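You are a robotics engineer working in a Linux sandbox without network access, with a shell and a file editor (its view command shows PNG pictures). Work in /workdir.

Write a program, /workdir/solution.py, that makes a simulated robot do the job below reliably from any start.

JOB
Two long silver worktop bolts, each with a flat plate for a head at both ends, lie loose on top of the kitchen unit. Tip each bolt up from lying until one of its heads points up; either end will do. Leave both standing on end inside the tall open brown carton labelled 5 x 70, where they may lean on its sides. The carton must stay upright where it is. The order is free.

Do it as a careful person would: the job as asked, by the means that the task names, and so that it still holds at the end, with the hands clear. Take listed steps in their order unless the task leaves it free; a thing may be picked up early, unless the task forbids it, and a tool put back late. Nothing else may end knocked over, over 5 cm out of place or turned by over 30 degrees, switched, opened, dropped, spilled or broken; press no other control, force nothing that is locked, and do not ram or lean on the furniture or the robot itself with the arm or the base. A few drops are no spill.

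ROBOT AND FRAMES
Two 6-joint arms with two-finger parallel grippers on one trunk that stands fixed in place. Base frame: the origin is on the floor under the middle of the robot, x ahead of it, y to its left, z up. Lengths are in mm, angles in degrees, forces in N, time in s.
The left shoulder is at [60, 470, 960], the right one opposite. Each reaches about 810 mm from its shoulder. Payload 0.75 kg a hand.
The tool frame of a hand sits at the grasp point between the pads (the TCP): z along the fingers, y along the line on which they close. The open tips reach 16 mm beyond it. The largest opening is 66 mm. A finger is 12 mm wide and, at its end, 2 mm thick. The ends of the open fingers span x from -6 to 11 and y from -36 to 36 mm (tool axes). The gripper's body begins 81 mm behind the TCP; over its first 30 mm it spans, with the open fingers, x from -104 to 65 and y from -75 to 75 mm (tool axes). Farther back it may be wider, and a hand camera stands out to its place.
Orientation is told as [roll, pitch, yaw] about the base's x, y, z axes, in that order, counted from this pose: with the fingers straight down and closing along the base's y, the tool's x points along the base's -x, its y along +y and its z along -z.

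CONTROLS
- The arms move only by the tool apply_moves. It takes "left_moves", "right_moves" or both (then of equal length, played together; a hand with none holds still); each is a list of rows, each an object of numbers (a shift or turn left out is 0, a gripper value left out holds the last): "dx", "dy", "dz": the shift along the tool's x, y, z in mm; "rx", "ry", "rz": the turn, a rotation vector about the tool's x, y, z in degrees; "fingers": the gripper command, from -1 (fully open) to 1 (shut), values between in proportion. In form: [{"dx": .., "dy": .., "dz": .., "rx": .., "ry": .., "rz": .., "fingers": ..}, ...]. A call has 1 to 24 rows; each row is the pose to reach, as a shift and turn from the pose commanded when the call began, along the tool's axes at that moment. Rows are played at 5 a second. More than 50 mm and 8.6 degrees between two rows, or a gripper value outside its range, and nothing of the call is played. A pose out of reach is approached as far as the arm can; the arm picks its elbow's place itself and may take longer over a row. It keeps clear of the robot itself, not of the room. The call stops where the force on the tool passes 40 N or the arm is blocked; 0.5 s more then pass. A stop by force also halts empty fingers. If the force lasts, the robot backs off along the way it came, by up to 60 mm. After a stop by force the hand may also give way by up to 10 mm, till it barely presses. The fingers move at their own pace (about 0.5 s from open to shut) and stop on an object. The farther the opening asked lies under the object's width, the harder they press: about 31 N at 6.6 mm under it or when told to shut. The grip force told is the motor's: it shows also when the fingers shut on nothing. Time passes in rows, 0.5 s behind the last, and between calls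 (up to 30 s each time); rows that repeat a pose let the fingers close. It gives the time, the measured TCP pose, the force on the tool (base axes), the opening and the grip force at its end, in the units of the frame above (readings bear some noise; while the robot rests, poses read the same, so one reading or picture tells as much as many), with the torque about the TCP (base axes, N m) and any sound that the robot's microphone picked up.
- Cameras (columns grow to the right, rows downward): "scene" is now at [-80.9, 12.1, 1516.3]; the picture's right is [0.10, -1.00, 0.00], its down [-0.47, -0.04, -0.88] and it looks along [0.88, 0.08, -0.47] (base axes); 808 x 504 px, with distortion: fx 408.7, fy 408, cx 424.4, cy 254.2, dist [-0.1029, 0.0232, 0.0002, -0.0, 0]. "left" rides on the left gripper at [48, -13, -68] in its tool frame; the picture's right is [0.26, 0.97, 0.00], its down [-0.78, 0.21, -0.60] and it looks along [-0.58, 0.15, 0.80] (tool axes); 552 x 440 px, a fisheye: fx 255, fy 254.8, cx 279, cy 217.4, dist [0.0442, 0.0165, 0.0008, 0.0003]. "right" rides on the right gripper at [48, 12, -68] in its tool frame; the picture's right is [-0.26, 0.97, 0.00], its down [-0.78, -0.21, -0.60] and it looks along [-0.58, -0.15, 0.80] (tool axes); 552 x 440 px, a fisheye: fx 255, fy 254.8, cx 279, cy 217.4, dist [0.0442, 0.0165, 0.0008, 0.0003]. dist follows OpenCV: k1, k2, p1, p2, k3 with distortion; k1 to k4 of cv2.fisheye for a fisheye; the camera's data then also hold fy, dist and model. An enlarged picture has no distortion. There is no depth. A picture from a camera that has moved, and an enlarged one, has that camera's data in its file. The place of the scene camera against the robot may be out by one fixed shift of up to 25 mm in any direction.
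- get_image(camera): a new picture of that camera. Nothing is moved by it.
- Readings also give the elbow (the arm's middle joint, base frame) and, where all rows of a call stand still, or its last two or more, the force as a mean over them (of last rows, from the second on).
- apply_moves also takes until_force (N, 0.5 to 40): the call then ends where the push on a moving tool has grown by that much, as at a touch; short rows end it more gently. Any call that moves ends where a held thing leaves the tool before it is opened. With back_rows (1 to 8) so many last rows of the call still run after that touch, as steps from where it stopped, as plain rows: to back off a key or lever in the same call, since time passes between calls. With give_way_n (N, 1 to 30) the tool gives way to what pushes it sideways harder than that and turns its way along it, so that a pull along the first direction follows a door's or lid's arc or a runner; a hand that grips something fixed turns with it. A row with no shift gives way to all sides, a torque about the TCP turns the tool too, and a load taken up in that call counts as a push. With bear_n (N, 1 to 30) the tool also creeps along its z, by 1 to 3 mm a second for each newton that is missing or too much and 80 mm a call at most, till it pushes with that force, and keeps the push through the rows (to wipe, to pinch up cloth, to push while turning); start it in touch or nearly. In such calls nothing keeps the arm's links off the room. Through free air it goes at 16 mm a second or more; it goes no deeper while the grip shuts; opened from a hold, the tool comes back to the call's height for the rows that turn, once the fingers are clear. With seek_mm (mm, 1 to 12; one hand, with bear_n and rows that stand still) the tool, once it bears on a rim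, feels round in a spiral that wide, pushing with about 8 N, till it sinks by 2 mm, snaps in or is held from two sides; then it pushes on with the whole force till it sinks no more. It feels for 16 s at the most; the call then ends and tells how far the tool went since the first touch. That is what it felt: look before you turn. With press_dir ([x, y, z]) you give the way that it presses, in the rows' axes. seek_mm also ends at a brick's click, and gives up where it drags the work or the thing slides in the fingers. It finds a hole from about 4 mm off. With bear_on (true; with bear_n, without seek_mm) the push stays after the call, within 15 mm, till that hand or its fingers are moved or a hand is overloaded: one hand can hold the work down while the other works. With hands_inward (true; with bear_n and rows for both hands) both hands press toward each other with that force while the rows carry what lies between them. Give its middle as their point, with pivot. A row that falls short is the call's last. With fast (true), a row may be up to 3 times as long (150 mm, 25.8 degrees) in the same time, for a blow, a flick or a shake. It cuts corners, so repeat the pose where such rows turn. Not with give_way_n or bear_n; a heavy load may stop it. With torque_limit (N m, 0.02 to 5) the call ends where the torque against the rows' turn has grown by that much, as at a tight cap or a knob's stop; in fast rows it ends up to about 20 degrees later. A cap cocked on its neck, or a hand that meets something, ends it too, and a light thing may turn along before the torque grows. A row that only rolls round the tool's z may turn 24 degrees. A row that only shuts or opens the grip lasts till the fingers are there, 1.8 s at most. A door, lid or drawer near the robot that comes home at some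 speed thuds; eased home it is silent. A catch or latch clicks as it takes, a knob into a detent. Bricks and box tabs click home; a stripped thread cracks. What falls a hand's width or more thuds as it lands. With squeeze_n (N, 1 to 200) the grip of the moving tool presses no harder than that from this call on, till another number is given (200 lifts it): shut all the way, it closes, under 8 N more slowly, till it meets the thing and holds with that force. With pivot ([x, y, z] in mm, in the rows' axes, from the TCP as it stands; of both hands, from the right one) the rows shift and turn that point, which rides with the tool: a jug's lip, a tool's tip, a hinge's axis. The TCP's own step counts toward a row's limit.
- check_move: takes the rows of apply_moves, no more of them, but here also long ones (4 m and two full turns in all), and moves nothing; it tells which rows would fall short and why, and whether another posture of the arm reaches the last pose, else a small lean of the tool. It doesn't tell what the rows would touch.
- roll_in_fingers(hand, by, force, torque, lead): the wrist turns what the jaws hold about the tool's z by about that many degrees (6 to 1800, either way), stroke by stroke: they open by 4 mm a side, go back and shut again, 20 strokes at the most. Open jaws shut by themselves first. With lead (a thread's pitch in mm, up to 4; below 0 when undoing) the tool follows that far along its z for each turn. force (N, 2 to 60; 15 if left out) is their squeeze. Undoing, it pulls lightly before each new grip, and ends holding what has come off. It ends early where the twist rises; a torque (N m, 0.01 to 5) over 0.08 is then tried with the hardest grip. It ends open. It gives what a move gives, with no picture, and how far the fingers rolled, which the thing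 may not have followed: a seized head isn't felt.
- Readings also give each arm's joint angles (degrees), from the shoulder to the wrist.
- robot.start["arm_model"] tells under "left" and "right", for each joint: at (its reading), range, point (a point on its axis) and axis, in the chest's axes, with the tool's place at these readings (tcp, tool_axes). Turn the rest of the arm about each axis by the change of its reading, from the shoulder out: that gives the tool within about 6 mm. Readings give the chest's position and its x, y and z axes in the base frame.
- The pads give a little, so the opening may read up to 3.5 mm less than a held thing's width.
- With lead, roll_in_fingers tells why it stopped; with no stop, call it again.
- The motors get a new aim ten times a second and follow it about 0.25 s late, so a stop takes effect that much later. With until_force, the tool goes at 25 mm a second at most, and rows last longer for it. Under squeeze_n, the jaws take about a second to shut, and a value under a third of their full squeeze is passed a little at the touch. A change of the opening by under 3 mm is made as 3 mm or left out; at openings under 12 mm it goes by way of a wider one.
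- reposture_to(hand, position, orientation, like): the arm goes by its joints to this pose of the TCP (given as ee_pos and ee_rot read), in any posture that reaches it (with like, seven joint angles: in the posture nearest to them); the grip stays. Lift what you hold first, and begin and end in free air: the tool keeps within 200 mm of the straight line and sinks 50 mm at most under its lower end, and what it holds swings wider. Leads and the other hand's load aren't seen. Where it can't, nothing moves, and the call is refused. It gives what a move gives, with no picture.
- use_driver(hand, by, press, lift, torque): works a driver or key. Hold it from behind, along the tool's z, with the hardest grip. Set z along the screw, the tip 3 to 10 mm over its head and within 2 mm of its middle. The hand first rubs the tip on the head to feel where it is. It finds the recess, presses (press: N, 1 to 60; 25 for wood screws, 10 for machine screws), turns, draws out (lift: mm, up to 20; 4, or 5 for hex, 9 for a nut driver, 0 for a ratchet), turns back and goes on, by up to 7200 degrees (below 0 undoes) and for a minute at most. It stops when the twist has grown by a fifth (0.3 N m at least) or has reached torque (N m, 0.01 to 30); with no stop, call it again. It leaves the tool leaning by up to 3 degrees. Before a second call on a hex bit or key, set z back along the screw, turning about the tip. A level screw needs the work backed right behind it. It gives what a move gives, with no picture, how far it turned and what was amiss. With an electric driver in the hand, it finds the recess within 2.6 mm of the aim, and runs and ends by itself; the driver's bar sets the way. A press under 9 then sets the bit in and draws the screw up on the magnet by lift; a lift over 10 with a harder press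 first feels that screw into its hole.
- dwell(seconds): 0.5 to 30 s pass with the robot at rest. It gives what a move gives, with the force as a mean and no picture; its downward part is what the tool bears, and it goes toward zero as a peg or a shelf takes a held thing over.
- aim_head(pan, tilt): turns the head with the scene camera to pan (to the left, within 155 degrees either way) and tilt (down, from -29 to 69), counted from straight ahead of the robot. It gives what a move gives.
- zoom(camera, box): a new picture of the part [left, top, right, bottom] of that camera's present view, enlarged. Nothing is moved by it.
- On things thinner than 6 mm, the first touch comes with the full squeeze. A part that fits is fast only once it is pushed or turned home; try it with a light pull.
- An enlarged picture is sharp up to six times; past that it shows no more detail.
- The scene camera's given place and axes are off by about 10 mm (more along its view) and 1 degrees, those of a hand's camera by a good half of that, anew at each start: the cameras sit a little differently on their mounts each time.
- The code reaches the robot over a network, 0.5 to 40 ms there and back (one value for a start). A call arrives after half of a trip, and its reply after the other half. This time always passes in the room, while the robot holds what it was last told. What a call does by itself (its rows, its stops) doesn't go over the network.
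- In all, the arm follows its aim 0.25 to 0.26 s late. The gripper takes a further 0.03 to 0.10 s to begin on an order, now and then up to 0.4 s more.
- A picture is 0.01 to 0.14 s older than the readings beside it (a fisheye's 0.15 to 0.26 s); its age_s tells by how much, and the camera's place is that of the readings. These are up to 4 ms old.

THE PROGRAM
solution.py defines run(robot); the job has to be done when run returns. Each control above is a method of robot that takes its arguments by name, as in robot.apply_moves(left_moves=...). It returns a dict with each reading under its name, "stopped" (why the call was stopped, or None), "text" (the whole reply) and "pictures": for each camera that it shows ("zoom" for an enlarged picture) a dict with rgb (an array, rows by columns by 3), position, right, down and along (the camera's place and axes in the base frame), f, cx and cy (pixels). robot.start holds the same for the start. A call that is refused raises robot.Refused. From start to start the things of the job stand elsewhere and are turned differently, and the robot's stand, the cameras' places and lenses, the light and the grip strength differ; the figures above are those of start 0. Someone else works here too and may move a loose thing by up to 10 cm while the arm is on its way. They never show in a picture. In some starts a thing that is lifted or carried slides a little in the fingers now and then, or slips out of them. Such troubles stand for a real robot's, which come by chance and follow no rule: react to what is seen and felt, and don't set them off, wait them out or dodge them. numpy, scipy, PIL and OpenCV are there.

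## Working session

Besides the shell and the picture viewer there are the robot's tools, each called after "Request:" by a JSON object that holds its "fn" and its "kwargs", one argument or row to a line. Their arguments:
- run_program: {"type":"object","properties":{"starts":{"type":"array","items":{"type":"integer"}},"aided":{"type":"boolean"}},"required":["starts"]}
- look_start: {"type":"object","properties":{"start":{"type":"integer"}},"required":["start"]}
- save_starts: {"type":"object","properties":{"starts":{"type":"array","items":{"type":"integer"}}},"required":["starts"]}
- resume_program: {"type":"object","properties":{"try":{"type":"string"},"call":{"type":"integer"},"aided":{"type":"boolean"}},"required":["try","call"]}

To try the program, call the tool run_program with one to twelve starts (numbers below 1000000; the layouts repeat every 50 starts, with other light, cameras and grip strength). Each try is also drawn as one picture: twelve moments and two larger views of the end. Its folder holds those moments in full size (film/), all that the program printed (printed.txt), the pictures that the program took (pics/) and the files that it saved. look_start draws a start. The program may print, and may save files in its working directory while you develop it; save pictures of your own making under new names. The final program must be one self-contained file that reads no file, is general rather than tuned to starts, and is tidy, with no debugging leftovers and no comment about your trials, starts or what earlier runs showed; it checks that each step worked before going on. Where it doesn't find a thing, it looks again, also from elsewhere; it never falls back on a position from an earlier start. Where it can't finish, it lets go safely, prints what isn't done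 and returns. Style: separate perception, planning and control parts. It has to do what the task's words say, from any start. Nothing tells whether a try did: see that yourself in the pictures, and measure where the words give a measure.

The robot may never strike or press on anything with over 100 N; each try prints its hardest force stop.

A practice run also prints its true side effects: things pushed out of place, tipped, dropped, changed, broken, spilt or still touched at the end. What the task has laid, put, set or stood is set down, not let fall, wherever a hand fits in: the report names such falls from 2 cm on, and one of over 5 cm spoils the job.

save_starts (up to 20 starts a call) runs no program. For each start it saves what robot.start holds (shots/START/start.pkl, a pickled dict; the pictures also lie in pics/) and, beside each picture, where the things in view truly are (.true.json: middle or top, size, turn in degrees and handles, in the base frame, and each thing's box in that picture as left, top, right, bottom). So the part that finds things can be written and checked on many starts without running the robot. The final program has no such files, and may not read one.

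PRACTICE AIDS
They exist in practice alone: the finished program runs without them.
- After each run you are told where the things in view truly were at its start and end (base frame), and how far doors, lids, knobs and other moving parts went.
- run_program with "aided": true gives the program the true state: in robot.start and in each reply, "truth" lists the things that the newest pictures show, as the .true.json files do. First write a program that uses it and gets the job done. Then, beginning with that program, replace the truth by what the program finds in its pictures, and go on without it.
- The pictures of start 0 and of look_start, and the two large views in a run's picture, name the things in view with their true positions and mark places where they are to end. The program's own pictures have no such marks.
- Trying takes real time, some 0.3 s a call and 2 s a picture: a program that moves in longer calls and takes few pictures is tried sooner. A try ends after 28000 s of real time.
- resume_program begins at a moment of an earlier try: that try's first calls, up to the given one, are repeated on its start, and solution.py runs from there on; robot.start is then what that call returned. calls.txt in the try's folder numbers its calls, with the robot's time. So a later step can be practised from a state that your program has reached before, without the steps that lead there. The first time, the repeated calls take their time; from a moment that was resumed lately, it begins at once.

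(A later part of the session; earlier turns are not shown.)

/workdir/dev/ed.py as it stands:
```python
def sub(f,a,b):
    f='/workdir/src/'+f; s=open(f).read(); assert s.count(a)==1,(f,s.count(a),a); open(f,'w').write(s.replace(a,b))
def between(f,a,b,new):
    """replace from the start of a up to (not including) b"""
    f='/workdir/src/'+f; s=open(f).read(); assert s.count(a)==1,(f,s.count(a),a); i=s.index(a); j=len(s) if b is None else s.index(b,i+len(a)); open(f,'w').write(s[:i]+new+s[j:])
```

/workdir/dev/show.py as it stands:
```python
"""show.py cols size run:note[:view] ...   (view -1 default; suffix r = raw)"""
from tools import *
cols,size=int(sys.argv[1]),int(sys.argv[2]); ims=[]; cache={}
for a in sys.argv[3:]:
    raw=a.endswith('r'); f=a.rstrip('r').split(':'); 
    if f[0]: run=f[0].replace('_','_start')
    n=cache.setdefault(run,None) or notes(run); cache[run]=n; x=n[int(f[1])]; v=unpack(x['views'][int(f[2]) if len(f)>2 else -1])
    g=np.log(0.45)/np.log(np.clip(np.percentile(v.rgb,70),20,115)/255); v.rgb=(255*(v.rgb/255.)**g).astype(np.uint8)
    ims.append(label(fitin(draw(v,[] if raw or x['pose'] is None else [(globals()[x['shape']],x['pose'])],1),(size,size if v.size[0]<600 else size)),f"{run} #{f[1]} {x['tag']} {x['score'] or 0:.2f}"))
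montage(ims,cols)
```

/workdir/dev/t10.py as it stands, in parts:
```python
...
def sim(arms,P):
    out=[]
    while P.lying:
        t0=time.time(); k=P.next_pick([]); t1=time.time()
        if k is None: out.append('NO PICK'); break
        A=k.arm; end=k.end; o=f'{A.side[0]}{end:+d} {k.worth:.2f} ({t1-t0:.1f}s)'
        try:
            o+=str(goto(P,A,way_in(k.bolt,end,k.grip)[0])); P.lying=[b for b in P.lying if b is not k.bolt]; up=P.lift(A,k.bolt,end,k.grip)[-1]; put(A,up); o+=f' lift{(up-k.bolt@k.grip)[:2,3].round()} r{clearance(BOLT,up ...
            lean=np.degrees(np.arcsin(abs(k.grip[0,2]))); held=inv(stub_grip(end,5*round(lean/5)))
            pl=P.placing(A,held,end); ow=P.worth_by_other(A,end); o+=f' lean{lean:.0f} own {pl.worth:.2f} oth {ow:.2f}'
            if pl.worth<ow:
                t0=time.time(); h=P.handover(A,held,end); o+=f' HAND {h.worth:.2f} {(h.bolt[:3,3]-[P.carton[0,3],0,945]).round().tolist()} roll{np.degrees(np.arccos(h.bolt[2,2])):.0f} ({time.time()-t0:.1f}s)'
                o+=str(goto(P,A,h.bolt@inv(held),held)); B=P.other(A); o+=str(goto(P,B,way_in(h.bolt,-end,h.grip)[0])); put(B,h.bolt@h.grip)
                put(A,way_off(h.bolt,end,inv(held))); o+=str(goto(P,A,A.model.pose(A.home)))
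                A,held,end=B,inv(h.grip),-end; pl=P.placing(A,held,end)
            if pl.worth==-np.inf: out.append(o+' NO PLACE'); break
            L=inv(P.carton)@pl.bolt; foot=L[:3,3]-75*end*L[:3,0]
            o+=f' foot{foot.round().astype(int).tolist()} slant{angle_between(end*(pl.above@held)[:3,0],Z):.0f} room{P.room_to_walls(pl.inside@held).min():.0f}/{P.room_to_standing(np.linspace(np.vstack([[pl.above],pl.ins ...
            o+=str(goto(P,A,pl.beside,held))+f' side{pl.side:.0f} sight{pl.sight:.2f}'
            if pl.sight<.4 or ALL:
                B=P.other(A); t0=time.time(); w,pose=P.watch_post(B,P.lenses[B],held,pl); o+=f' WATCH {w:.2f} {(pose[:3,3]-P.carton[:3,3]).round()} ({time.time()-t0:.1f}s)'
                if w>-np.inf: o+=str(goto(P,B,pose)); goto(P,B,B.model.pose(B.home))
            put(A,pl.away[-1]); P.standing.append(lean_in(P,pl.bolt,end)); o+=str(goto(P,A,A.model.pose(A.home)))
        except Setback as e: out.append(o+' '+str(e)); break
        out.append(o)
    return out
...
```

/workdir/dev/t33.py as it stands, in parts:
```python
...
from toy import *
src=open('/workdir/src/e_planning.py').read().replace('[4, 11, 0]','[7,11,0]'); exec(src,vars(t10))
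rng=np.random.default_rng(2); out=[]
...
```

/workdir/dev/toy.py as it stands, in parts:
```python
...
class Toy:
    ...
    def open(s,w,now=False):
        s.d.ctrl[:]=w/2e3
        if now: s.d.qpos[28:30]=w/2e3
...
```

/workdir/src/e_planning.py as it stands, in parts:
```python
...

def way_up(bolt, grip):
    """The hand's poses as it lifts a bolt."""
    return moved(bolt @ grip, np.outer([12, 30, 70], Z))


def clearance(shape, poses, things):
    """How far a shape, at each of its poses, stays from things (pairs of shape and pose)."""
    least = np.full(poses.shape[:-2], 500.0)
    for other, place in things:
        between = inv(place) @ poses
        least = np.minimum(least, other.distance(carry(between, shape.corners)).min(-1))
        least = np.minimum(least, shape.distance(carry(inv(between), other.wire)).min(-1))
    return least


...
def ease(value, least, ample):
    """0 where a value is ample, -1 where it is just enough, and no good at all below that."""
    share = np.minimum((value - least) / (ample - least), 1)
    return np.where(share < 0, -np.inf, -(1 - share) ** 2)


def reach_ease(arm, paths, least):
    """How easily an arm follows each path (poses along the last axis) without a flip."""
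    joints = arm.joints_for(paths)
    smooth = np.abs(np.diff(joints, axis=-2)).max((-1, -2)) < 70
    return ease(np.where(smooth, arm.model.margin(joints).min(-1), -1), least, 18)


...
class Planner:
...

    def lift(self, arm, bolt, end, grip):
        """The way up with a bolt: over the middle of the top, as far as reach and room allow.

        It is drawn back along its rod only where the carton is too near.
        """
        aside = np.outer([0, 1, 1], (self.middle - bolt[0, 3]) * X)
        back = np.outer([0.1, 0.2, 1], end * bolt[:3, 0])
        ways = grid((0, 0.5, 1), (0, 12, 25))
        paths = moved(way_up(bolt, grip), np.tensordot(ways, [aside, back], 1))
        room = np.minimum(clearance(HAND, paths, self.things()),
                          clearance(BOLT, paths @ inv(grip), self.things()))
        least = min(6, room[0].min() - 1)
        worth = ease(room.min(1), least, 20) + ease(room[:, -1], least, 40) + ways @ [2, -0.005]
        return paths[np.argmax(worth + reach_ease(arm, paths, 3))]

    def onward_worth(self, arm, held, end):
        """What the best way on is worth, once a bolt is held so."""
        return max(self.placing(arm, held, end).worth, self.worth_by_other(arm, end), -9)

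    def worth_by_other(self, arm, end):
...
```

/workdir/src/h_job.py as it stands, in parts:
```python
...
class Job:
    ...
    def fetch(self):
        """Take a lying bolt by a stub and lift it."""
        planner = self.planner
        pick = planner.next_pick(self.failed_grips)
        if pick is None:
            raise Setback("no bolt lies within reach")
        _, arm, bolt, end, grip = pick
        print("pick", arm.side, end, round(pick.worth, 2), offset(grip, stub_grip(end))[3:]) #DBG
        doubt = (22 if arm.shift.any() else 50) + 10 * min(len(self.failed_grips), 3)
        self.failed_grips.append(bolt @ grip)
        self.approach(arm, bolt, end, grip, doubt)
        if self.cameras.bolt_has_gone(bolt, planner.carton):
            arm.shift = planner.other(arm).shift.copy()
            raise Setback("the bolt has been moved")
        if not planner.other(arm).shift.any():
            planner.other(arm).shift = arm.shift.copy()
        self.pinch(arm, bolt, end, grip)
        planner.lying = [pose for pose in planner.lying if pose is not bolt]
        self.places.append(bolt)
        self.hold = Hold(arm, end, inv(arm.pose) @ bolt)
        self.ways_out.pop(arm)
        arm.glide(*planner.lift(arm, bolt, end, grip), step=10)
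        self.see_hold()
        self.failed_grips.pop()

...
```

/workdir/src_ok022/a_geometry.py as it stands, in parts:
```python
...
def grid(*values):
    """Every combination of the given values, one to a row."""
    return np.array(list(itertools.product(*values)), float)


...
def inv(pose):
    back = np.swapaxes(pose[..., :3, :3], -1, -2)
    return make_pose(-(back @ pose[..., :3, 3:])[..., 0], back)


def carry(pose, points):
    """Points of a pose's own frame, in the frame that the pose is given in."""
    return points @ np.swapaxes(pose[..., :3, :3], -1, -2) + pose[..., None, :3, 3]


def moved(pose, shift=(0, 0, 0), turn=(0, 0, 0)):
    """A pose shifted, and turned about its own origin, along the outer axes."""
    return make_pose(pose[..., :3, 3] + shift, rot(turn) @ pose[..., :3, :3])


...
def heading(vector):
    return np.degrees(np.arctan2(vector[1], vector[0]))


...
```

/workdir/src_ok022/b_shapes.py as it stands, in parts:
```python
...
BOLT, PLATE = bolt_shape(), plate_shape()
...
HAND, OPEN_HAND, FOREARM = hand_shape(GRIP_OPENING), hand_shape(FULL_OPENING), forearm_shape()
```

Request:
{"fn": "run_program", "kwargs": {
  "starts": [112,118,121,122,123,124,125,126,127,128,129,150],
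  "aided": true
}}

```text
start 112: the program ran to its end; ended at 381 s after 238 calls; force stops 0; side effects: none; picture: runs/025_start112/film.png
truly, at the start (base frame, mm): worktop bolt middle [440.0, -186.0, 953.0], turned -109.0 degrees; open box of five by seventy screws middle [432.0, 42.0, 1047.0], turned 34.0 degrees; worktop bolt middle [421.0, 207.0, 953.0], turned 115.0 degrees; brass screw middle [420.0, -386.0, 949.0], turned -90.0 degrees
truly, at the end (base frame, mm): worktop bolt middle [447.0, 54.0, 1021.0], turned 88.0 degrees; open box of five by seventy screws middle [432.0, 42.0, 1047.0], turned 34.0 degrees; worktop bolt middle [427.0, 25.0, 1021.0], turned -152.0 degrees; brass screw middle [420.0, -386.0, 949.0], turned -90.0 degrees
truly, parts that move: east base cupboard right door turns from 0 (shut) to 100 (open) degrees: 0 at the start, 0 to 0 on the way, 0 at the end
t32 Setback: the bolt is not where it was.
t75 Setback: the right arm stopped short: stopped in row 10 (right hand): the held thing left the tool; the comman
t380 Both bolts stand in the carton.

start 118: the program ran to its end; ended at 342 s after 223 calls; force stops 0; side effects: none; picture: runs/025_start118/film.png
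truly, at the start (base frame, mm): worktop bolt middle [435.0, -144.0, 953.0], turned -129.0 degrees; open box of five by seventy screws middle [429.0, 25.0, 1047.0], turned 157.0 degrees; worktop bolt middle [404.0, 271.0, 953.0], turned 79.0 degrees; brass screw middle [420.0, -299.0, 949.0], turned -90.0 degrees
truly, at the end (base frame, mm): worktop bolt middle [446.0, 17.0, 1021.0], turned 104.0 degrees; open box of five by seventy screws middle [429.0, 25.0, 1047.0], turned 157.0 degrees; worktop bolt middle [418.0, 43.0, 1021.0], turned 113.0 degrees; brass screw middle [420.0, -299.0, 949.0], turned -90.0 degrees
truly, parts that move: east base cupboard left door turns from 0 (shut) to 100 (open) degrees: 0 at the start, 0 to 0 on the way, 0 at the end; east base cupboard right door turns from 0 (shut) to 100 (open) degrees: 0 at the start, 0 to 0 on the way, 0 at the end
t32 Setback: the bolt is not where it was.
t342 Both bolts stand in the carton.

start 121: the program ran to its end; ended at 419 s after 273 calls; force stops 0; side effects: none; picture: runs/025_start121/film.png
truly, at the start (base frame, mm): worktop bolt middle [446.0, -239.0, 953.0], turned 70.0 degrees; open box of five by seventy screws middle [429.0, -47.0, 1047.0], turned -154.0 degrees; worktop bolt middle [435.0, 97.0, 953.0], turned -54.0 degrees; brass screw middle [420.0, -456.0, 949.0], turned -90.0 degrees; hob unit top drawer middle [517.0, 592.0, 817.0], slid to 0.0 (shut 0.0, open 400.0)
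truly, at the end (base frame, mm): worktop bolt middle [407.0, -49.0, 1021.0], turned -37.0 degrees; open box of five by seventy screws middle [429.0, -47.0, 1047.0], turned -154.0 degrees; worktop bolt middle [440.0, -27.0, 1021.0], turned -86.0 degrees; brass screw middle [420.0, -456.0, 949.0], turned -90.0 degrees; hob unit top drawer middle [517.0, 592.0, 817.0], slid to 0.0 (shut 0.0, open 400.0)
truly, parts that move: hob unit top drawer slides from 0 (shut) to 400 (open) mm: 0 at the start, 0 to 0 on the way, 0 at the end; east base cupboard right door turns from 0 (shut) to 100 (open) degrees: 0 at the start, 0 to 0 on the way, 0 at the end
t44 Setback: the right arm stopped short: stopped in row 9 (right hand): the held thing left the tool; the command
t91 Setback: the left arm stopped short: stopped in row 5 (left hand): the held thing left the tool; the commanded
t251 Setback: the right arm stopped short: stopped in row 6 (right hand): the held thing left the tool; the command
t332 Setback: the bolt has slid in the fingers.
t419 Both bolts stand in the carton.

start 122: the program ran to its end; ended at 442 s after 279 calls; force stops 0; side effects: none; picture: runs/025_start122/film.png
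truly, at the start (base frame, mm): worktop bolt middle [393.0, -107.0, 953.0], turned -121.0 degrees; open box of five by seventy screws middle [399.0, 28.0, 1047.0], turned -4.0 degrees; worktop bolt middle [378.0, 183.0, 953.0], turned -106.0 degrees; brass screw middle [370.0, -322.0, 949.0], turned -90.0 degrees
truly, at the end (base frame, mm): worktop bolt middle [402.0, 28.0, 1021.0], turned 134.0 degrees; open box of five by seventy screws middle [399.0, 28.0, 1047.0], turned -4.0 degrees; worktop bolt middle [383.0, 35.0, 1022.0], turned 141.0 degrees; brass screw middle [370.0, -322.0, 949.0], turned -90.0 degrees
truly, parts that move: east base cupboard right door turns from 0 (shut) to 100 (open) degrees: 0 at the start, 0 to 0 on the way, 0 at the end; east base cupboard left door turns from 0 (shut) to 100 (open) degrees: 0 at the start, 0 to 0 on the way, 0 at the end
t50 Setback: the right arm stopped short: stopped in row 11 (right hand): the held thing left the tool; the comman
t101 Setback: the bolt has slid in the fingers.
t266 Setback: the held bolt is not to be seen over the carton.
t299 Setback: the bolt has slid in the fingers.
t442 Both bolts stand in the carton.

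start 123: the program ran to its end; ended at 247 s after 152 calls; force stops 0; side effects: none; picture: runs/025_start123/film.png
truly, at the start (base frame, mm): worktop bolt middle [405.0, -221.0, 953.0], turned 85.0 degrees; open box of five by seventy screws middle [385.0, -9.0, 1047.0], turned -121.0 degrees; worktop bolt middle [356.0, 165.0, 953.0], turned 84.0 degrees; brass screw middle [370.0, -340.0, 949.0], turned -90.0 degrees
truly, at the end (base frame, mm): worktop bolt middle [370.0, -23.0, 1021.0], turned 157.0 degrees; open box of five by seventy screws middle [385.0, -9.0, 1047.0], turned -121.0 degrees; worktop bolt middle [385.0, 11.0, 1021.0], turned 103.0 degrees; brass screw middle [370.0, -340.0, 949.0], turned -90.0 degrees
truly, parts that move: east base cupboard left door turns from 0 (shut) to 100 (open) degrees: 0 at the start, 0 to 0 on the way, 0 at the end; east base cupboard right door turns from 0 (shut) to 100 (open) degrees: 0 at the start, 0 to 0 on the way, 0 at the end
t247 Both bolts stand in the carton.

start 124: the program ran to its end; ended at 383 s after 262 calls; force stops 0; side effects: none; picture: runs/025_start124/film.png
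truly, at the start (base frame, mm): worktop bolt middle [391.0, -323.0, 953.0], turned -66.0 degrees; open box of five by seventy screws middle [392.0, -176.0, 1047.0], turned 30.0 degrees; worktop bolt middle [360.0, 18.0, 953.0], turned -68.0 degrees; brass screw middle [370.0, -519.0, 949.0], turned -90.0 degrees; hob unit top drawer middle [467.0, 642.0, 817.0], slid to 0.0 (shut 0.0, open 400.0)
truly, at the end (base frame, mm): worktop bolt middle [378.0, -194.0, 1021.0], turned -97.0 degrees; open box of five by seventy screws middle [392.0, -177.0, 1047.0], turned 30.0 degrees; worktop bolt middle [418.0, -174.0, 1021.0], turned -23.0 degrees; brass screw middle [370.0, -519.0, 949.0], turned -90.0 degrees; hob unit top drawer middle [467.0, 642.0, 817.0], slid to 0.0 (shut 0.0, open 400.0)
truly, parts that move: hob unit top drawer slides from 0 (shut) to 400 (open) mm: 0 at the start, 0 to 0 on the way, 0 at the end; east base cupboard right door turns from 0 (shut) to 100 (open) degrees: 0 at the start, 0 to 0 on the way, 0 at the end; east base cupboard left door turns from 0 (shut) to 100 (open) degrees: 0 at the start, 0 to 0 on the way, 0 at the end
t41 Setback: the right arm stopped short: stopped in row 5 (right hand): the held thing left the tool; the command
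t80 Setback: the right arm stopped short: stopped in row 10 (right hand): the held thing left the tool; the comman
t383 Both bolts stand in the carton.

start 125: the program ran to its end; ended at 423 s after 306 calls; force stops 0; side effects: worktop bolt was dropped, not set down; picture: runs/025_start125/film.png
truly, at the start (base frame, mm): worktop bolt middle [340.0, -184.0, 953.0], turned -87.0 degrees; open box of five by seventy screws middle [386.0, 10.0, 1047.0], turned -25.0 degrees; worktop bolt middle [379.0, 166.0, 953.0], turned 37.0 degrees; brass screw middle [370.0, -317.0, 949.0], turned -90.0 degrees; hob unit top drawer middle [467.0, 642.0, 817.0], slid to 0.0 (shut 0.0, open 400.0)
truly, at the end (base frame, mm): worktop bolt middle [396.0, -16.0, 1021.0], turned -84.0 degrees; open box of five by seventy screws middle [386.0, 10.0, 1047.0], turned -25.0 degrees; worktop bolt middle [457.0, 135.0, 568.0], turned -173.0 degrees; brass screw middle [370.0, -317.0, 949.0], turned -90.0 degrees; hob unit top drawer middle [467.0, 642.0, 817.0], slid to 0.0 (shut 0.0, open 400.0)
truly, parts that move: hob unit top drawer slides from 0 (shut) to 400 (open) mm: 0 at the start, 0 to 0 on the way, 0 at the end; east base cupboard right door turns from 0 (shut) to 100 (open) degrees: 0 at the start, 0 to 0 on the way, 0 at the end
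t44 Setback: the right arm stopped short: stopped in row 7 (right hand): the held thing left the tool; the command
t219 Setback: the left arm stopped short: stopped in row 12 (left hand): the held thing left the tool; the commande
t423 Not done: 1 of 2 bolts stand in the carton.

start 126: the program ran to its end; ended at 323 s after 203 calls; force stops 0; side effects: none; picture: runs/025_start126/film.png
truly, at the start (base frame, mm): worktop bolt middle [447.0, -127.0, 953.0], turned -99.0 degrees; open box of five by seventy screws middle [409.0, 21.0, 1048.0], turned 174.0 degrees; worktop bolt middle [438.0, 149.0, 953.0], turned 80.0 degrees; brass screw middle [420.0, -326.0, 949.0], turned -90.0 degrees
truly, at the end (base frame, mm): worktop bolt middle [424.0, 27.0, 1020.0], turned -82.0 degrees; open box of five by seventy screws middle [409.0, 21.0, 1048.0], turned 174.0 degrees; worktop bolt middle [397.0, 35.0, 1021.0], turned 134.0 degrees; brass screw middle [420.0, -326.0, 949.0], turned -90.0 degrees
truly, parts that move: east base cupboard left door turns from 0 (shut) to 100 (open) degrees: 0 at the start, 0 to 0 on the way, 0 at the end; east base cupboard right door turns from 0 (shut) to 100 (open) degrees: 0 at the start, 0 to 0 on the way, 0 at the end
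t30 Setback: the bolt is not where it was.
t323 Both bolts stand in the carton.

start 127: the program ran to its end; ended at 295 s after 190 calls; force stops 0; side effects: none; picture: runs/025_start127/film.png
truly, at the start (base frame, mm): worktop bolt middle [452.0, -351.0, 953.0], turned -97.0 degrees; open box of five by seventy screws middle [442.0, -183.0, 1047.0], turned -154.0 degrees; worktop bolt middle [412.0, 37.0, 953.0], turned -60.0 degrees; brass screw middle [420.0, -529.0, 949.0], turned -90.0 degrees; hob unit top drawer middle [517.0, 642.0, 817.0], slid to 0.0 (shut 0.0, open 400.0)
truly, at the end (base frame, mm): worktop bolt middle [458.0, -166.0, 1021.0], turned 85.0 degrees; open box of five by seventy screws middle [442.0, -183.0, 1047.0], turned -154.0 degrees; worktop bolt middle [418.0, -176.0, 1021.0], turned 146.0 degrees; brass screw middle [420.0, -529.0, 949.0], turned -90.0 degrees; hob unit top drawer middle [517.0, 642.0, 817.0], slid to 0.0 (shut 0.0, open 400.0)
truly, parts that move: hob unit top drawer slides from 0 (shut) to 400 (open) mm: 0 at the start, 0 to 0 on the way, 0 at the end; east base cupboard right door turns from 0 (shut) to 100 (open) degrees: 0 at the start, 0 to 0 on the way, 0 at the end; east base cupboard left door turns from 0 (shut) to 100 (open) degrees: 0 at the start, 0 to 0 on the way, 0 at the end
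t33 Setback: the bolt is not where it was.
t294 Both bolts stand in the carton.

start 128: the program ran to its end; ended at 319 s after 198 calls; force stops 0; side effects: none; picture: runs/025_start128/film.png
truly, at the start (base frame, mm): worktop bolt middle [525.0, -162.0, 953.0], turned -127.0 degrees; open box of five by seventy screws middle [513.0, 8.0, 1048.0], turned -83.0 degrees; worktop bolt middle [538.0, 235.0, 953.0], turned -119.0 degrees; brass screw middle [520.0, -331.0, 949.0], turned -90.0 degrees
truly, at the end (base frame, mm): worktop bolt middle [502.0, 23.0, 1021.0], turned 155.0 degrees; open box of five by seventy screws middle [513.0, 8.0, 1048.0], turned -83.0 degrees; worktop bolt middle [521.0, -15.0, 1022.0], turned -46.0 degrees; brass screw middle [520.0, -331.0, 949.0], turned -90.0 degrees
truly, parts that move: east base cupboard right door turns from 0 (shut) to 100 (open) degrees: 0 at the start, 0 to 0 on the way, 0 at the end; east base cupboard left door turns from 0 (shut) to 100 (open) degrees: 0 at the start, 0 to 0 on the way, 0 at the end
t63 Setback: the bolt has slid in the fingers.
t187 Setback: the bolt has slid in the fingers.
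t218 Setback: the bolt has slid in the fingers.
t319 Both bolts stand in the carton.

start 129: the program ran to its end; ended at 274 s after 179 calls; force stops 0; side effects: none; picture: runs/025_start129/film.png
truly, at the start (base frame, mm): worktop bolt middle [383.0, -322.0, 953.0], turned -132.0 degrees; open box of five by seventy screws middle [371.0, -152.0, 1047.0], turned 97.0 degrees; worktop bolt middle [369.0, -8.0, 953.0], turned -65.0 degrees; brass screw middle [370.0, -523.0, 949.0], turned -90.0 degrees; hob unit top drawer middle [467.0, 592.0, 817.0], slid to 0.0 (shut 0.0, open 400.0)
truly, at the end (base frame, mm): worktop bolt middle [385.0, -175.0, 1021.0], turned -38.0 degrees; open box of five by seventy screws middle [371.0, -153.0, 1047.0], turned 97.0 degrees; worktop bolt middle [381.0, -131.0, 1021.0], turned -108.0 degrees; brass screw middle [370.0, -523.0, 949.0], turned -90.0 degrees; hob unit top drawer middle [467.0, 592.0, 817.0], slid to 0.0 (shut 0.0, open 400.0)
truly, parts that move: hob unit top drawer slides from 0 (shut) to 400 (open) mm: 0 at the start, 0 to 0 on the way, 0 at the end; east base cupboard right door turns from 0 (shut) to 100 (open) degrees: 0 at the start, 0 to 0 on the way, 0 at the end; east base cupboard left door turns from 0 (shut) to 100 (open) degrees: 0 at the start, 0 to 0 on the way, 0 at the end
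t274 Both bolts stand in the carton.

start 150: the program ran to its end; ended at 312 s after 204 calls; force stops 0; side effects: none; picture: runs/025_start150/film.png
truly, at the start (base frame, mm): worktop bolt middle [463.0, -225.0, 953.0], turned 76.0 degrees; open box of five by seventy screws middle [487.0, 10.0, 1047.0], turned 133.0 degrees; worktop bolt middle [502.0, 154.0, 953.0], turned -103.0 degrees; brass screw middle [470.0, -339.0, 949.0], turned -90.0 degrees
truly, at the end (base frame, mm): worktop bolt middle [480.0, 36.0, 1021.0], turned 92.0 degrees; open box of five by seventy screws middle [487.0, 10.0, 1047.0], turned 133.0 degrees; worktop bolt middle [509.0, 2.0, 1021.0], turned -177.0 degrees; brass screw middle [470.0, -339.0, 949.0], turned -90.0 degrees
truly, parts that move: east base cupboard left door turns from 0 (shut) to 100 (open) degrees: 0 at the start, 0 to 0 on the way, 0 at the end; east base cupboard right door turns from 0 (shut) to 100 (open) degrees: 0 at the start, 0 to 0 on the way, 0 at the end
t312 Both bolts stand in the carton.
```

```bash
cd /workdir/dev; grep -n -B14 -A6 "stopped in row 12" ../runs/025_start125/log.txt | cut -c1-150; cat t41.py; grep -n "apply_moves" ../runs/025_start125/calls.txt | sed -n 1,200p | grep -n "21[0-9]\." | cut -c1-300
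```

```text
69-#37 c111 t157 standing 0.68 n146 
70-    support 63 foot 6.5
71-   vs truth: centre [-0.7  1.1  0.2] tilt 81.9 96
72-#38 c115 t169 carton again 0.83 n232 [ 0.1  0.  -0.1 -0.9 -0.8 -0. ]
73-#39 c117 t170 lying 0.72 n172 
74-pick left 1 -0.55 [0. 0. 0.]
75-#40 c120 t201 before hand 0.55 n334 [ 12.4 -14.2  -6.9   2.4   2.4   1.1]
76-#41 c122 t204 still lying 0.67 n172 
77-#42 c125 t206 before hand 0.60 n210 [-1.9 -1.3 -0.6  0.6  0.9 -0.4]
78-#43 c129 t210 before hand 0.57 n197 [ 0.2 -1.   0.2  0.3  0.1 -0.3]
79-#44 c133 t214 before hand 0.55 n182 [-0.3 -1.6  0.1  0.4  0.4 -0.9]
80-pinch miss: out, up, aside [-0.9 -1.6  0.4] 
81-opening 4.9
82-   t 219.1 [ 431.3  211.9 1033.2] 
83:Setback: the left arm stopped short: stopped in row 12 (left hand): the held thing left the tool; the commanded pose is now the measured one.
84-The bolt has slipped out of the fingers.
85-#45 c138 t224 carton again 0.83 n232 [-0.   0.   0.  -0.9 -0.8 -0. ]
86-#46 c150 t238 register 0.80 n232 
87-#47 c156 t244 lying 0.35 n175 
88-#48 c158 t246 lying 0.34 n179 
89-#49 c160 t247 lying 0.31 n171 
"""bolt truth before the lift and after each slip"""
from tools import *
import re,os
for d in sorted(glob.glob('/workdir/runs/0[12]*_start*')):
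    if not os.path.exists(d+'/log.txt') or not os.path.exists(d+'/data.pkl'): continue
    L=open(d+'/log.txt').read().splitlines()
    if not any('held thing left' in l for l in L): continue
    D=pickle.load(open(d+'/data.pkl','rb')); N=D['notes']
    if not D['truth']: continue
    scr=[t['centre'][0] for t in D['truth'] if 'brass' in t['name']]
    k=0; where=None
    for l in L:
        m=re.match(r'#(\d+)',l)
        if m: k=int(m[1])
        if l.startswith('   t '): where=l
        if 'held thing left' in l and k+1<len(N):
            g=lambda n:[(t['centre'],t['yaw']) for t in n['truth'] if 'bolt' in t['name'] and t['centre'][2]<1000]
            a=g(N[k]); b=g(N[k+1]); gone=[x for x in a if x not in b]; new=[x for x in b if x not in a]
            print(d[14:],'rail',scr,gone,'->',new,where.strip()[:40])
38:127:127 210.0 s apply_moves
39:130:130 212.4 s apply_moves
40:131:131 213.8 s apply_moves
41:134:134 215.8 s apply_moves
42:135:135 219.1 s apply_moves
```

View /workdir/runs/025_start125/film.png

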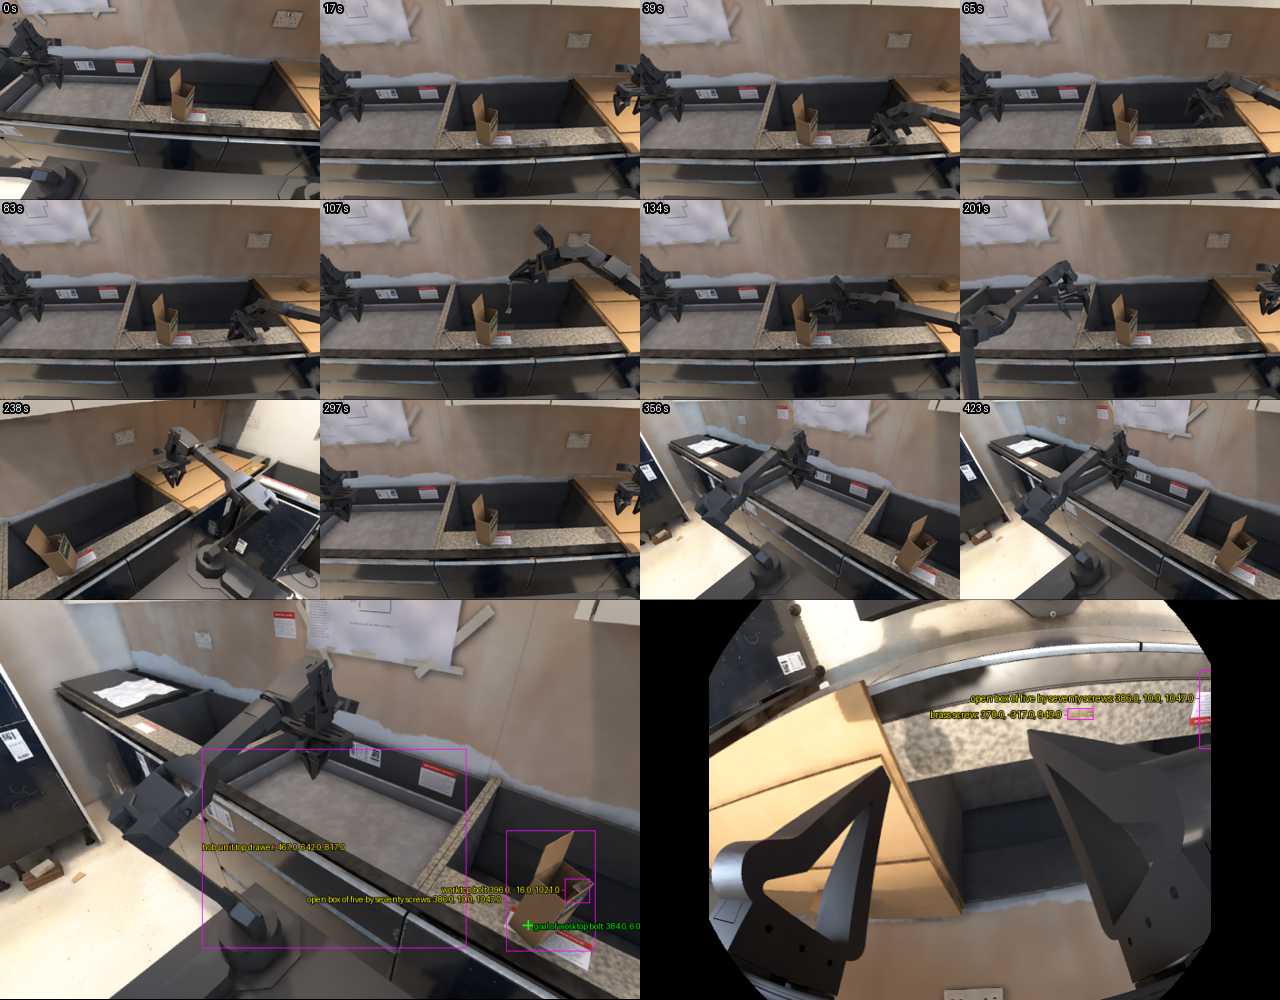

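```bash
cd /workdir/dev && timeout 500 python t41.py 2>&1 | cut -c1-200; python show.py 2 700 025_125:39 :40:1 >/dev/null
```

```text
012_start4 rail [420.0] [([386.0, 159.0, 954.0], 90.0)] -> [([381.0, 171.0, 954.0], 88.0)] t 199.7 [ 384.1  249.5 1020.4]
014_start8 rail [420.0] [([419.0, -136.0, 953.0], -63.0)] -> [([424.0, -145.0, 953.0], -63.0)] t 171.7 [ 464.8 -223.  1011.1]
015_start25 rail [370.0] [([379.0, 166.0, 953.0], 37.0)] -> [([379.0, 172.0, 953.0], 39.0)] t 187.5 [ 452.2  218.6 1008.8]
017_start26 rail [420.0] [([438.0, 149.0, 953.0], 80.0)] -> [([460.0, 173.0, 960.0], 93.0)] t 42.2 [ 455.8  251.9 1030.9]
017_start26 rail [420.0] [([460.0, 173.0, 960.0], 93.0)] -> [([437.0, 180.0, 953.0], 98.0)] t 77.0 [ 455.2  266.1 1017.3]
017_start26 rail [420.0] [([468.0, 153.0, 953.0], -86.0)] -> [([461.0, 170.0, 953.0], -66.0)] t 407.5 [ 461.4  251.9 1023.7]
017_start68 rail [420.0] [([404.0, 271.0, 953.0], 79.0)] -> [([406.0, 298.0, 953.0], 91.0)] t 42.8 [ 424.2  373.2 1035.3]
021_start53 rail [370.0] [([373.0, 240.0, 953.0], -129.0)] -> [([376.0, 245.0, 953.0], -129.0)] t 67.6 [ 432.8  310.5 1009.6]
022_start29 rail [370.0] [([369.0, -8.0, 953.0], -65.0)] -> [([364.0, -1.0, 953.0], -70.0)] t 165.1 [ 331.1   82.6 1008.5]
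022_start29 rail [370.0] [([365.0, -3.0, 953.0], -70.0)] -> [([364.0, 5.0, 953.0], -70.0)] t 206.4 [ 335.2   84.4 1008.5]
022_start63 rail [420.0] [([419.0, 225.0, 953.0], 76.0)] -> [([420.0, 231.0, 953.0], 77.0)] t 43.1 [ 441.9  316.  1008.3]
022_start67 rail [370.0] [([369.0, -411.0, 953.0], 93.0)] -> [([373.0, -415.0, 953.0], 92.0)] t 42.2 [ 373.2 -503.6 1002.3]
022_start67 rail [370.0] [([373.0, -361.0, 953.0], 91.0)] -> [([375.0, -404.0, 953.0], 96.0)] t 109.3 [ 375.4 -464.9 1033.2]
023_start100 rail [470.0] [([502.0, 152.0, 953.0], -103.0)] -> [([515.0, 163.0, 953.0], -94.0)] t 86.9 [ 524.1  251.  1022.1]
023_start100 rail [470.0] [([514.0, 161.0, 953.0], -94.0)] -> [([519.0, 130.0, 568.0], -97.0)] t 120.2 [ 522.2  267.1 1032.4]
023_start100 rail [470.0] [([463.0, -225.0, 953.0], 76.0)] -> [([455.0, -266.0, 953.0], 72.0)] t 209.6 [ 437.8 -327.5 1037. ]
023_start100 rail [470.0] [([456.0, -264.0, 953.0], 72.0)] -> [([459.0, -273.0, 953.0], 74.0)] t 298.8 [ 427.8 -352.9 1014.4]
023_start107 rail [470.0] [([495.0, 168.0, 953.0], 102.0)] -> [([494.0, 186.0, 953.0], 104.0)] t 176.6 [ 476.9  267.5 1024.9]
023_start107 rail [470.0] [([494.0, 186.0, 953.0], 104.0)] -> [([495.0, 197.0, 953.0], 105.0)] t 216.1 [ 474.4  278.9 1010.1]
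023_start107 rail [470.0] [([495.0, 197.0, 953.0], 105.0)] -> [([495.0, 205.0, 953.0], 105.0)] t 253.6 [ 473.1  287.8 1009.8]
024_start100 rail [470.0] [] -> [([480.0, 268.0, 953.0], -104.0)] t 71.1 [ 499.4  280.  1064.6]
024_start106 rail [370.0] [([338.0, 69.0, 954.0], -89.0)] -> [([337.0, 75.0, 954.0], -94.0)] t 48.3 [358.8 155.6 992.2]
024_start107 rail [470.0] [([459.0, -183.0, 953.0], 101.0)] -> [([484.0, -193.0, 953.0], 93.0)] t 54.1 [ 494.  -274.6 1012.9]
024_start107 rail [470.0] [([484.0, -189.0, 953.0], 93.0)] -> [([484.0, -194.0, 953.0], 92.0)] t 101.9 [ 483.  -280.3 1004.6]
024_start112 rail [420.0] [([421.0, 207.0, 953.0], 115.0)] -> [([425.0, 234.0, 953.0], 115.0)] t 171.1 [ 398.   304.4 1035.1]
024_start112 rail [420.0] [([425.0, 234.0, 953.0], 115.0)] -> [([432.0, 255.0, 950.0], 115.0)] t 210.2 [ 398.2  325.5 1029. ]
024_start118 rail [420.0] [([403.0, -101.0, 953.0], -103.0)] -> [([408.0, -106.0, 953.0], -102.0)] t 215.2 [ 403.4 -191.9  991.2]
025_start112 rail [420.0] [([396.0, -107.0, 953.0], -96.0)] -> [([431.0, -115.0, 953.0], -96.0)] t 74.8 [ 425.1 -192.2 1008.4]
025_start121 rail [420.0] [([447.0, -237.0, 953.0], 70.0)] -> [([436.0, -240.0, 953.0], 71.0)] t 44.5 [ 410.3 -309.3 1014.9]
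025_start121 rail [420.0] [([435.0, 97.0, 953.0], -54.0)] -> [([427.0, 93.0, 953.0], -62.0)] t 91.1 [386.9 160.2 994.4]
025_start121 rail [420.0] [([437.0, -237.0, 953.0], 71.0)] -> [([439.0, -238.0, 953.0], 71.0)] t 251.2 [ 412.4 -311.5 1001.2]
025_start122 rail [370.0] [([393.0, -107.0, 953.0], -121.0)] -> [([365.0, -122.0, 953.0], -110.0)] t 49.7 [ 342.9 -188.1 1030.4]
025_start124 rail [370.0] [([391.0, -323.0, 953.0], -66.0)] -> [([390.0, -326.0, 953.0], -67.0)] t 40.9 [ 414.9 -399.6  994. ]
025_start124 rail [370.0] [([390.0, -326.0, 953.0], -67.0)] -> [([381.0, -340.0, 953.0], -68.0)] t 79.9 [ 409.  -399.6 1033. ]
025_start125 rail [370.0] [([340.0, -184.0, 953.0], -87.0)] -> [([356.0, -188.0, 953.0], -86.0)] t 44.4 [ 371.3 -266.   997. ]
025_start125 rail [370.0] [([379.0, 166.0, 953.0], 37.0)] -> [([457.0, 135.0, 568.0], -173.0)] t 219.1 [ 431.3  211.9 1033.2]
```

View /workdir/dbg/m.png

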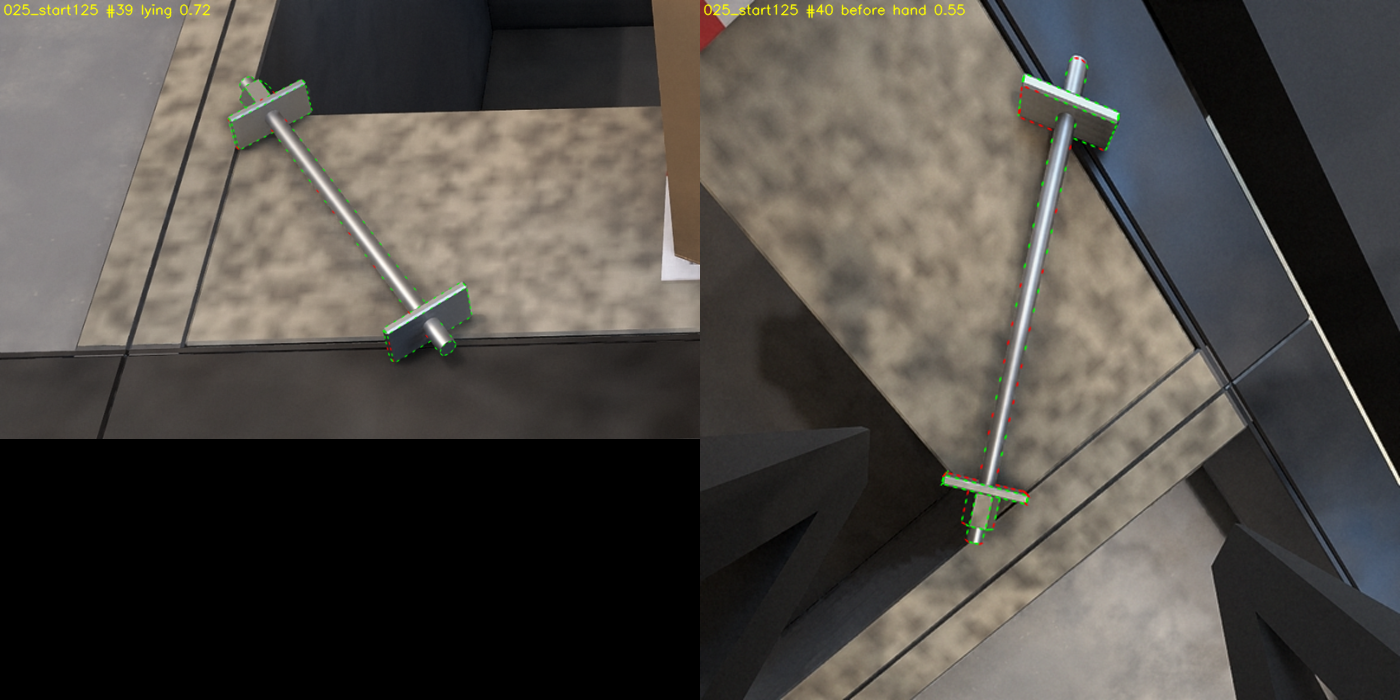

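```bash
cd /workdir/dev && PYTHONPATH=. python - <<'EOF'
from ed import *
between('e_planning.py','def way_up','def clearance','''def way_up(bolt, grip, shift=np.zeros(3), swing=0.0):
    """The hand's poses as it lifts a bolt, which it shifts and swings round while still low."""
    shares = np.array([[0], [0.5], [1], [1]])
    return moved(bolt, np.outer([12, 21, 30, 70], Z) + shares * shift, shares * swing * Z) @ grip


''')
between('e_planning.py','    def lift(','    def onward_worth','''    def lift(self, arm, bolt, end, grip):
        """The way up with a bolt, which keeps it over the narrow top as far as reach allows.

        It is brought to the top's middle and in line with it, and back from a carton that is near.
        """
        aside, askew = self.middle - bolt[0, 3], 90 - heading(bolt[:3, 0]) % 180
        back = np.sign(bolt[1, 3] - self.carton[1, 3])
        ways = grid((0, 0.5, 1), (0, 0.5, 1), (0, 0.3, 0.6, 0.9))
        paths = np.array([way_up(bolt, grip, np.array([a * aside, b * 25 * back, 0]), c * askew)
                          for a, b, c in ways])
        bolts, things = paths @ inv(grip), self.things()
        room = np.minimum(clearance(HAND, paths, things), clearance(BOLT, bolts, things))
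        least = min(6, room[0].min() - 1)
        outmost = np.abs(carry(bolts[:, -1], BOLT.corners)[..., 0] - self.middle).max(1)
        worth = (reach_ease(arm, paths, 3) - np.maximum(outmost, 28) / 12 - 0.12 * ways.sum(1)
                 + ease(room.min(1), least, 20) + ease(room[:, -1], least, 40))
        return paths[worth.argmax()]

''')
sub('e_planning.py','def lift(self, arm, bolt, end, grip):','def lift(self, arm, bolt, grip):')
sub('h_job.py','planner.lift(arm, bolt, end, grip)','planner.lift(arm, bolt, grip)')
s=open('t10.py').read()
s=s.replace("P.lift(A,k.bolt,end,k.grip)[-1]","P.lift(A,k.bolt,k.grip)[-1]").replace("o+=f' lift{(up-k.bolt@k.grip)[:2,3].round()} r","B=up@inv(k.grip); o+=f' lift{(B-k.bolt)[:2,3].round()} h{heading(k.bolt[:3,0])%180:.0f}>{heading(B[:3,0])%180:.0f} out{np.abs(carry(B,BOLT.corners)[:,0]-P.middle).max():.0f} r")
open('t10.py','w').write(s)
EOF
(timeout 570 python t10.py $(seq 0 14) > /tmp/t10a.txt 2>&1 &) ; (timeout 570 python t10.py $(seq 15 29) > /tmp/t10b.txt 2>&1 &) ; sed -n '/^deliver/,$p' ../runs/025_start122/log.txt | grep -v "register\|foot miss" | cut -c1-130 | sed -n 1,150p
```

```text
deliver right -0.05 -2.24
#21 c78 t101 in hand 0.70 n160 [-3.3 -0.4  5.8 12.9 -5.9  6.7]
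held [ 2.2 -2.4 -1.1 14.6  6.6  0.9]
Setback: the bolt has slid in the fingers.
#22 c80 t104 carton again 0.78 n232 [-0.1  0.   0.   1.   0.  -0. ]
deliver right -0.09 -2.24
#23 c83 t106 in hand 0.73 n160 [-0.5 -0.2  1.5  0.6 -0.   0.3]
held [ 2.5 -2.9  0.3 15.2  6.7  0.9]
   shown [87, 145, 146]
#27 c91 t113 stereo 0.76 n353 [-1.7 -3.6  0.3  1.5  2.4 -1.3]
   vs truth: centre [-0.7 -0.1  1.5] tilt 80.6 98
slide [ 0.  0. -0.]
placing -0.09 sight 0.87 side 250.0 foot [[8.  2.8 1.5]] up [  7.4 -10.7 134.4]
#28 c97 t122 in hand 0.72 n160 [-0.1  0.   0.4 -0.1 -0.  -0.1]
held [ 2.3 -2.5 -0.7 14.4  6.6  0.9]
   shown [149, 145, 144]
#32 c103 t129 stereo 0.77 n418 [ 2.3 -2.1 -1.4  0.2 -0.1 -0.3]
   vs truth: centre [-0.5  0.3  1.1] tilt 81.3 98
   shown [113, 109, 113]
#36 c110 t139 stereo 0.75 n332 [-0.4 -0.2  1.7 -0.1  0.3 -0.4]
   vs truth: centre [-1.8 -0.4  1. ] tilt 81.7 98
   shown [60, 56, 56]
#40 c117 t150 stereo 0.62 n174 [-0.2 -1.3 -0.9 -0.8  0.1 -0.3]
   vs truth: centre [-1.   0.6  0.4] tilt 85.0 91
lookout left -0.92
#41 c124 t167 peek 0.66 n120 [ 4.3  1.   1.   1.6 -1.3 -3.3]
#42 c125 t167 standing 0.76 n163 
    support 82 foot -1.6
   vs truth: centre [-0.8 -3.   0.3] tilt 82.8 91
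#43 c128 t178 carton again 0.79 n232 [ 0.1 -0.1 -0.1  1.  -0.  -0. ]
#44 c130 t180 lying 0.75 n182 
pick left -1 -1.4 [0. 0. 0.]
#45 c133 t198 before hand 0.68 n352 [-3.4  1.6  1.3  2.2 -2.2 -3.7]
#46 c135 t200 still lying 0.75 n182 
#47 c138 t203 before hand 0.67 n173 [-2.8  0.5 -0.4  0.3 -0.5  0.6]
#48 c142 t207 before hand 0.65 n166 [-1.2 -0.2 -0.1  0.5  0.1  0.3]
#49 c146 t210 before hand 0.70 n154 [ 1.2  0.1  2.1  0.1 -0.6  0.6]
pinch miss: out, up, aside [ 0.1 -3.2  0.9] 
opening 4.9
#50 c150 t215 in hand 0.82 n147 [-1.1  0.4 -0.5  0.6  0.  -0.4]
held [-0.4  0.4 -3.  -1.  -0.2 -0.1]
deliver left -1.36 -1.79
#51 c154 t228 in hand 0.66 n147 [-1.   0.6  1.2 -2.7 -0.1 -0.6]
held [-0.1 -0.3 -1.7  1.7 -0.3  0.5]
watch post -0.74 [ 338.7 -193.5 1125.4]
#52 c157 t234 carton before hand 0.74 n464 [-0.6 -8.5 -2.2  1.   1.2 -2.6]
#53 c159 t234 in hand 0.65 n145 [-1.1  0.5  1.3 -2.5 -0.1 -0.6]
held [-0.1 -0.2 -1.5  1.5 -0.3  0.4]
   shown [4, 180]
#58 c166 t243 stereo 0.61 n174 [-4.2  6.1 -5.2 -0.7  3.3  3. ]
   vs truth: centre [-0.7 -1.9  1. ] tilt 76.5 105
slide [-0.  0.  0.]
placing -1.28 sight 0.0 side 180.0 foot [[-19.1  -0.4   1.5]] up [ -4.4  -6.5 134.8]
#59 c176 t259 in hand 0.60 n149 [-0.6  0.4  0.4 -0.5 -0.1  0.1]
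held [-0.1  0.3 -2.5 -0.6 -0.2  0.2]
   shown [55, 0, 160]
#64 c183 t266 stereo 0.43 n210 [-1.1  2.1  0.9  0.7 -0.1  0. ]
Setback: the held bolt is not to be seen over the carton.
#65 c186 t271 carton again 0.00 n0 [0. 0. 0. 0. 0. 0.]
#66 c192 t284 carton 0.78 n232 
#67 c194 t286 carton 0.78 n232 
deliver left -1.36 -1.79
#68 c198 t299 in hand 0.71 n155 [ -2.5  -0.2   6.9 -14.6  -6.1  -8. ]
held [-2.3 -1.5 -4.5 15.6 -6.3 -1. ]
Setback: the bolt has slid in the fingers.
#69 c200 t302 carton again 0.00 n0 [0. 0. 0. 0. 0. 0.]
#70 c205 t311 carton 0.78 n232 
#71 c207 t314 carton 0.78 n232 
deliver left -1.9 -1.79
#72 c214 t332 in hand 0.69 n155 [-0.4 -0.5  1.1  0.6 -0.1 -0.1]
held [-2.5 -1.6 -3.5 15.1 -6.3 -1.4]
#73 c217 t337 before hand 0.68 n344 [-9.5 -1.8  7.9 -2.5  7.8 -3.3]
#74 c220 t341 before hand 0.65 n225 [ 3.4 -2.7  4.4 -0.1  0.4  0. ]
#75 c225 t347 before hand 0.68 n209 [ 2.8  0.6 -0.   0.1  0.2  0. ]
#76 c228 t349 before hand 0.65 n204 [ 1.9  0.5 -0.6 -0.4 -1.  -0.5]
pinch miss: out, up, aside [-0.1 -5.3 -1.6] 
opening 4.9
#77 c235 t364 in hand 0.64 n161 [-0.  -0.1  0.9  0.  -0.1  0.4]
held [ 0.1 -0.  -4.5 -0.3  1.2 -0. ]
deliver right -0.8 -inf
#78 c238 t372 in hand 0.73 n158 [ 0.4  0.3 -1.7 -0.1  0.  -0.1]
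held [-0.3 -0.3 -6.2 -0.5  1.1 -0.1]
   shown [89, 150, 150]
#82 c244 t379 stereo 0.71 n430 [  7.2  -4.2 -17.4   1.1   3.   -1.6]
   vs truth: centre [-0.4 -0.2  0.5] tilt 80.3 99
slide [ 0.  0. -0.]
placing -0.8 sight 0.87 side 270.0 foot [[-16.7  13.2   1.5]] up [  0.9 -12.1 134.5]
#83 c248 t387 in hand 0.71 n158 [ 0.4  0.4 -1.7 -0.2  0.  -0.1]
held [-0.3 -0.3 -6.2 -0.5  1.2  0. ]
   shown [150, 138, 152]
#87 c254 t394 stereo 0.74 n423 [ 2.9 -2.5 -1.7 -0.4 -0.4 -0. ]
   vs truth: centre [-0.9 -0.2  1.1] tilt 82.1 98
   shown [93, 82, 98]
#91 c261 t404 stereo 0.71 n273 [ 0.7  0.3 -0.1  0.2  0.2  1.5]
   vs truth: centre [-0.5  0.   0.5] tilt 81.9 98
   shown [39, 27, 31]
#95 c268 t414 stereo 0.56 n111 [ 2.1  0.2 -0.1 -0.1 -0.   0.4]
   vs truth: centre [ 0.   1.3 -0. ] tilt 84.6 94
   farther in
lookout right -0.96
#96 c275 t431 peek 0.61 n109 [-7.4  9.9 -2.2  0.8 -0.1 -2.4]
#97 c276 t431 standing 0.64 n170 
    support 64 foot 0.8
   vs truth: centre [ 0.1  0.7 -0.7] tilt 83.6 84
#98 c276 t431 standing 0.62 n119 
    support 44 foot 6.6
   vs truth: centre [-0.8  0.3  0.2] tilt 82.5 88
#99 c279 t442 carton again 0.79 n232 [ 0.3 -0.1 -0.2  1.   0.   0.2]
Both bolts stand in the carton.
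```

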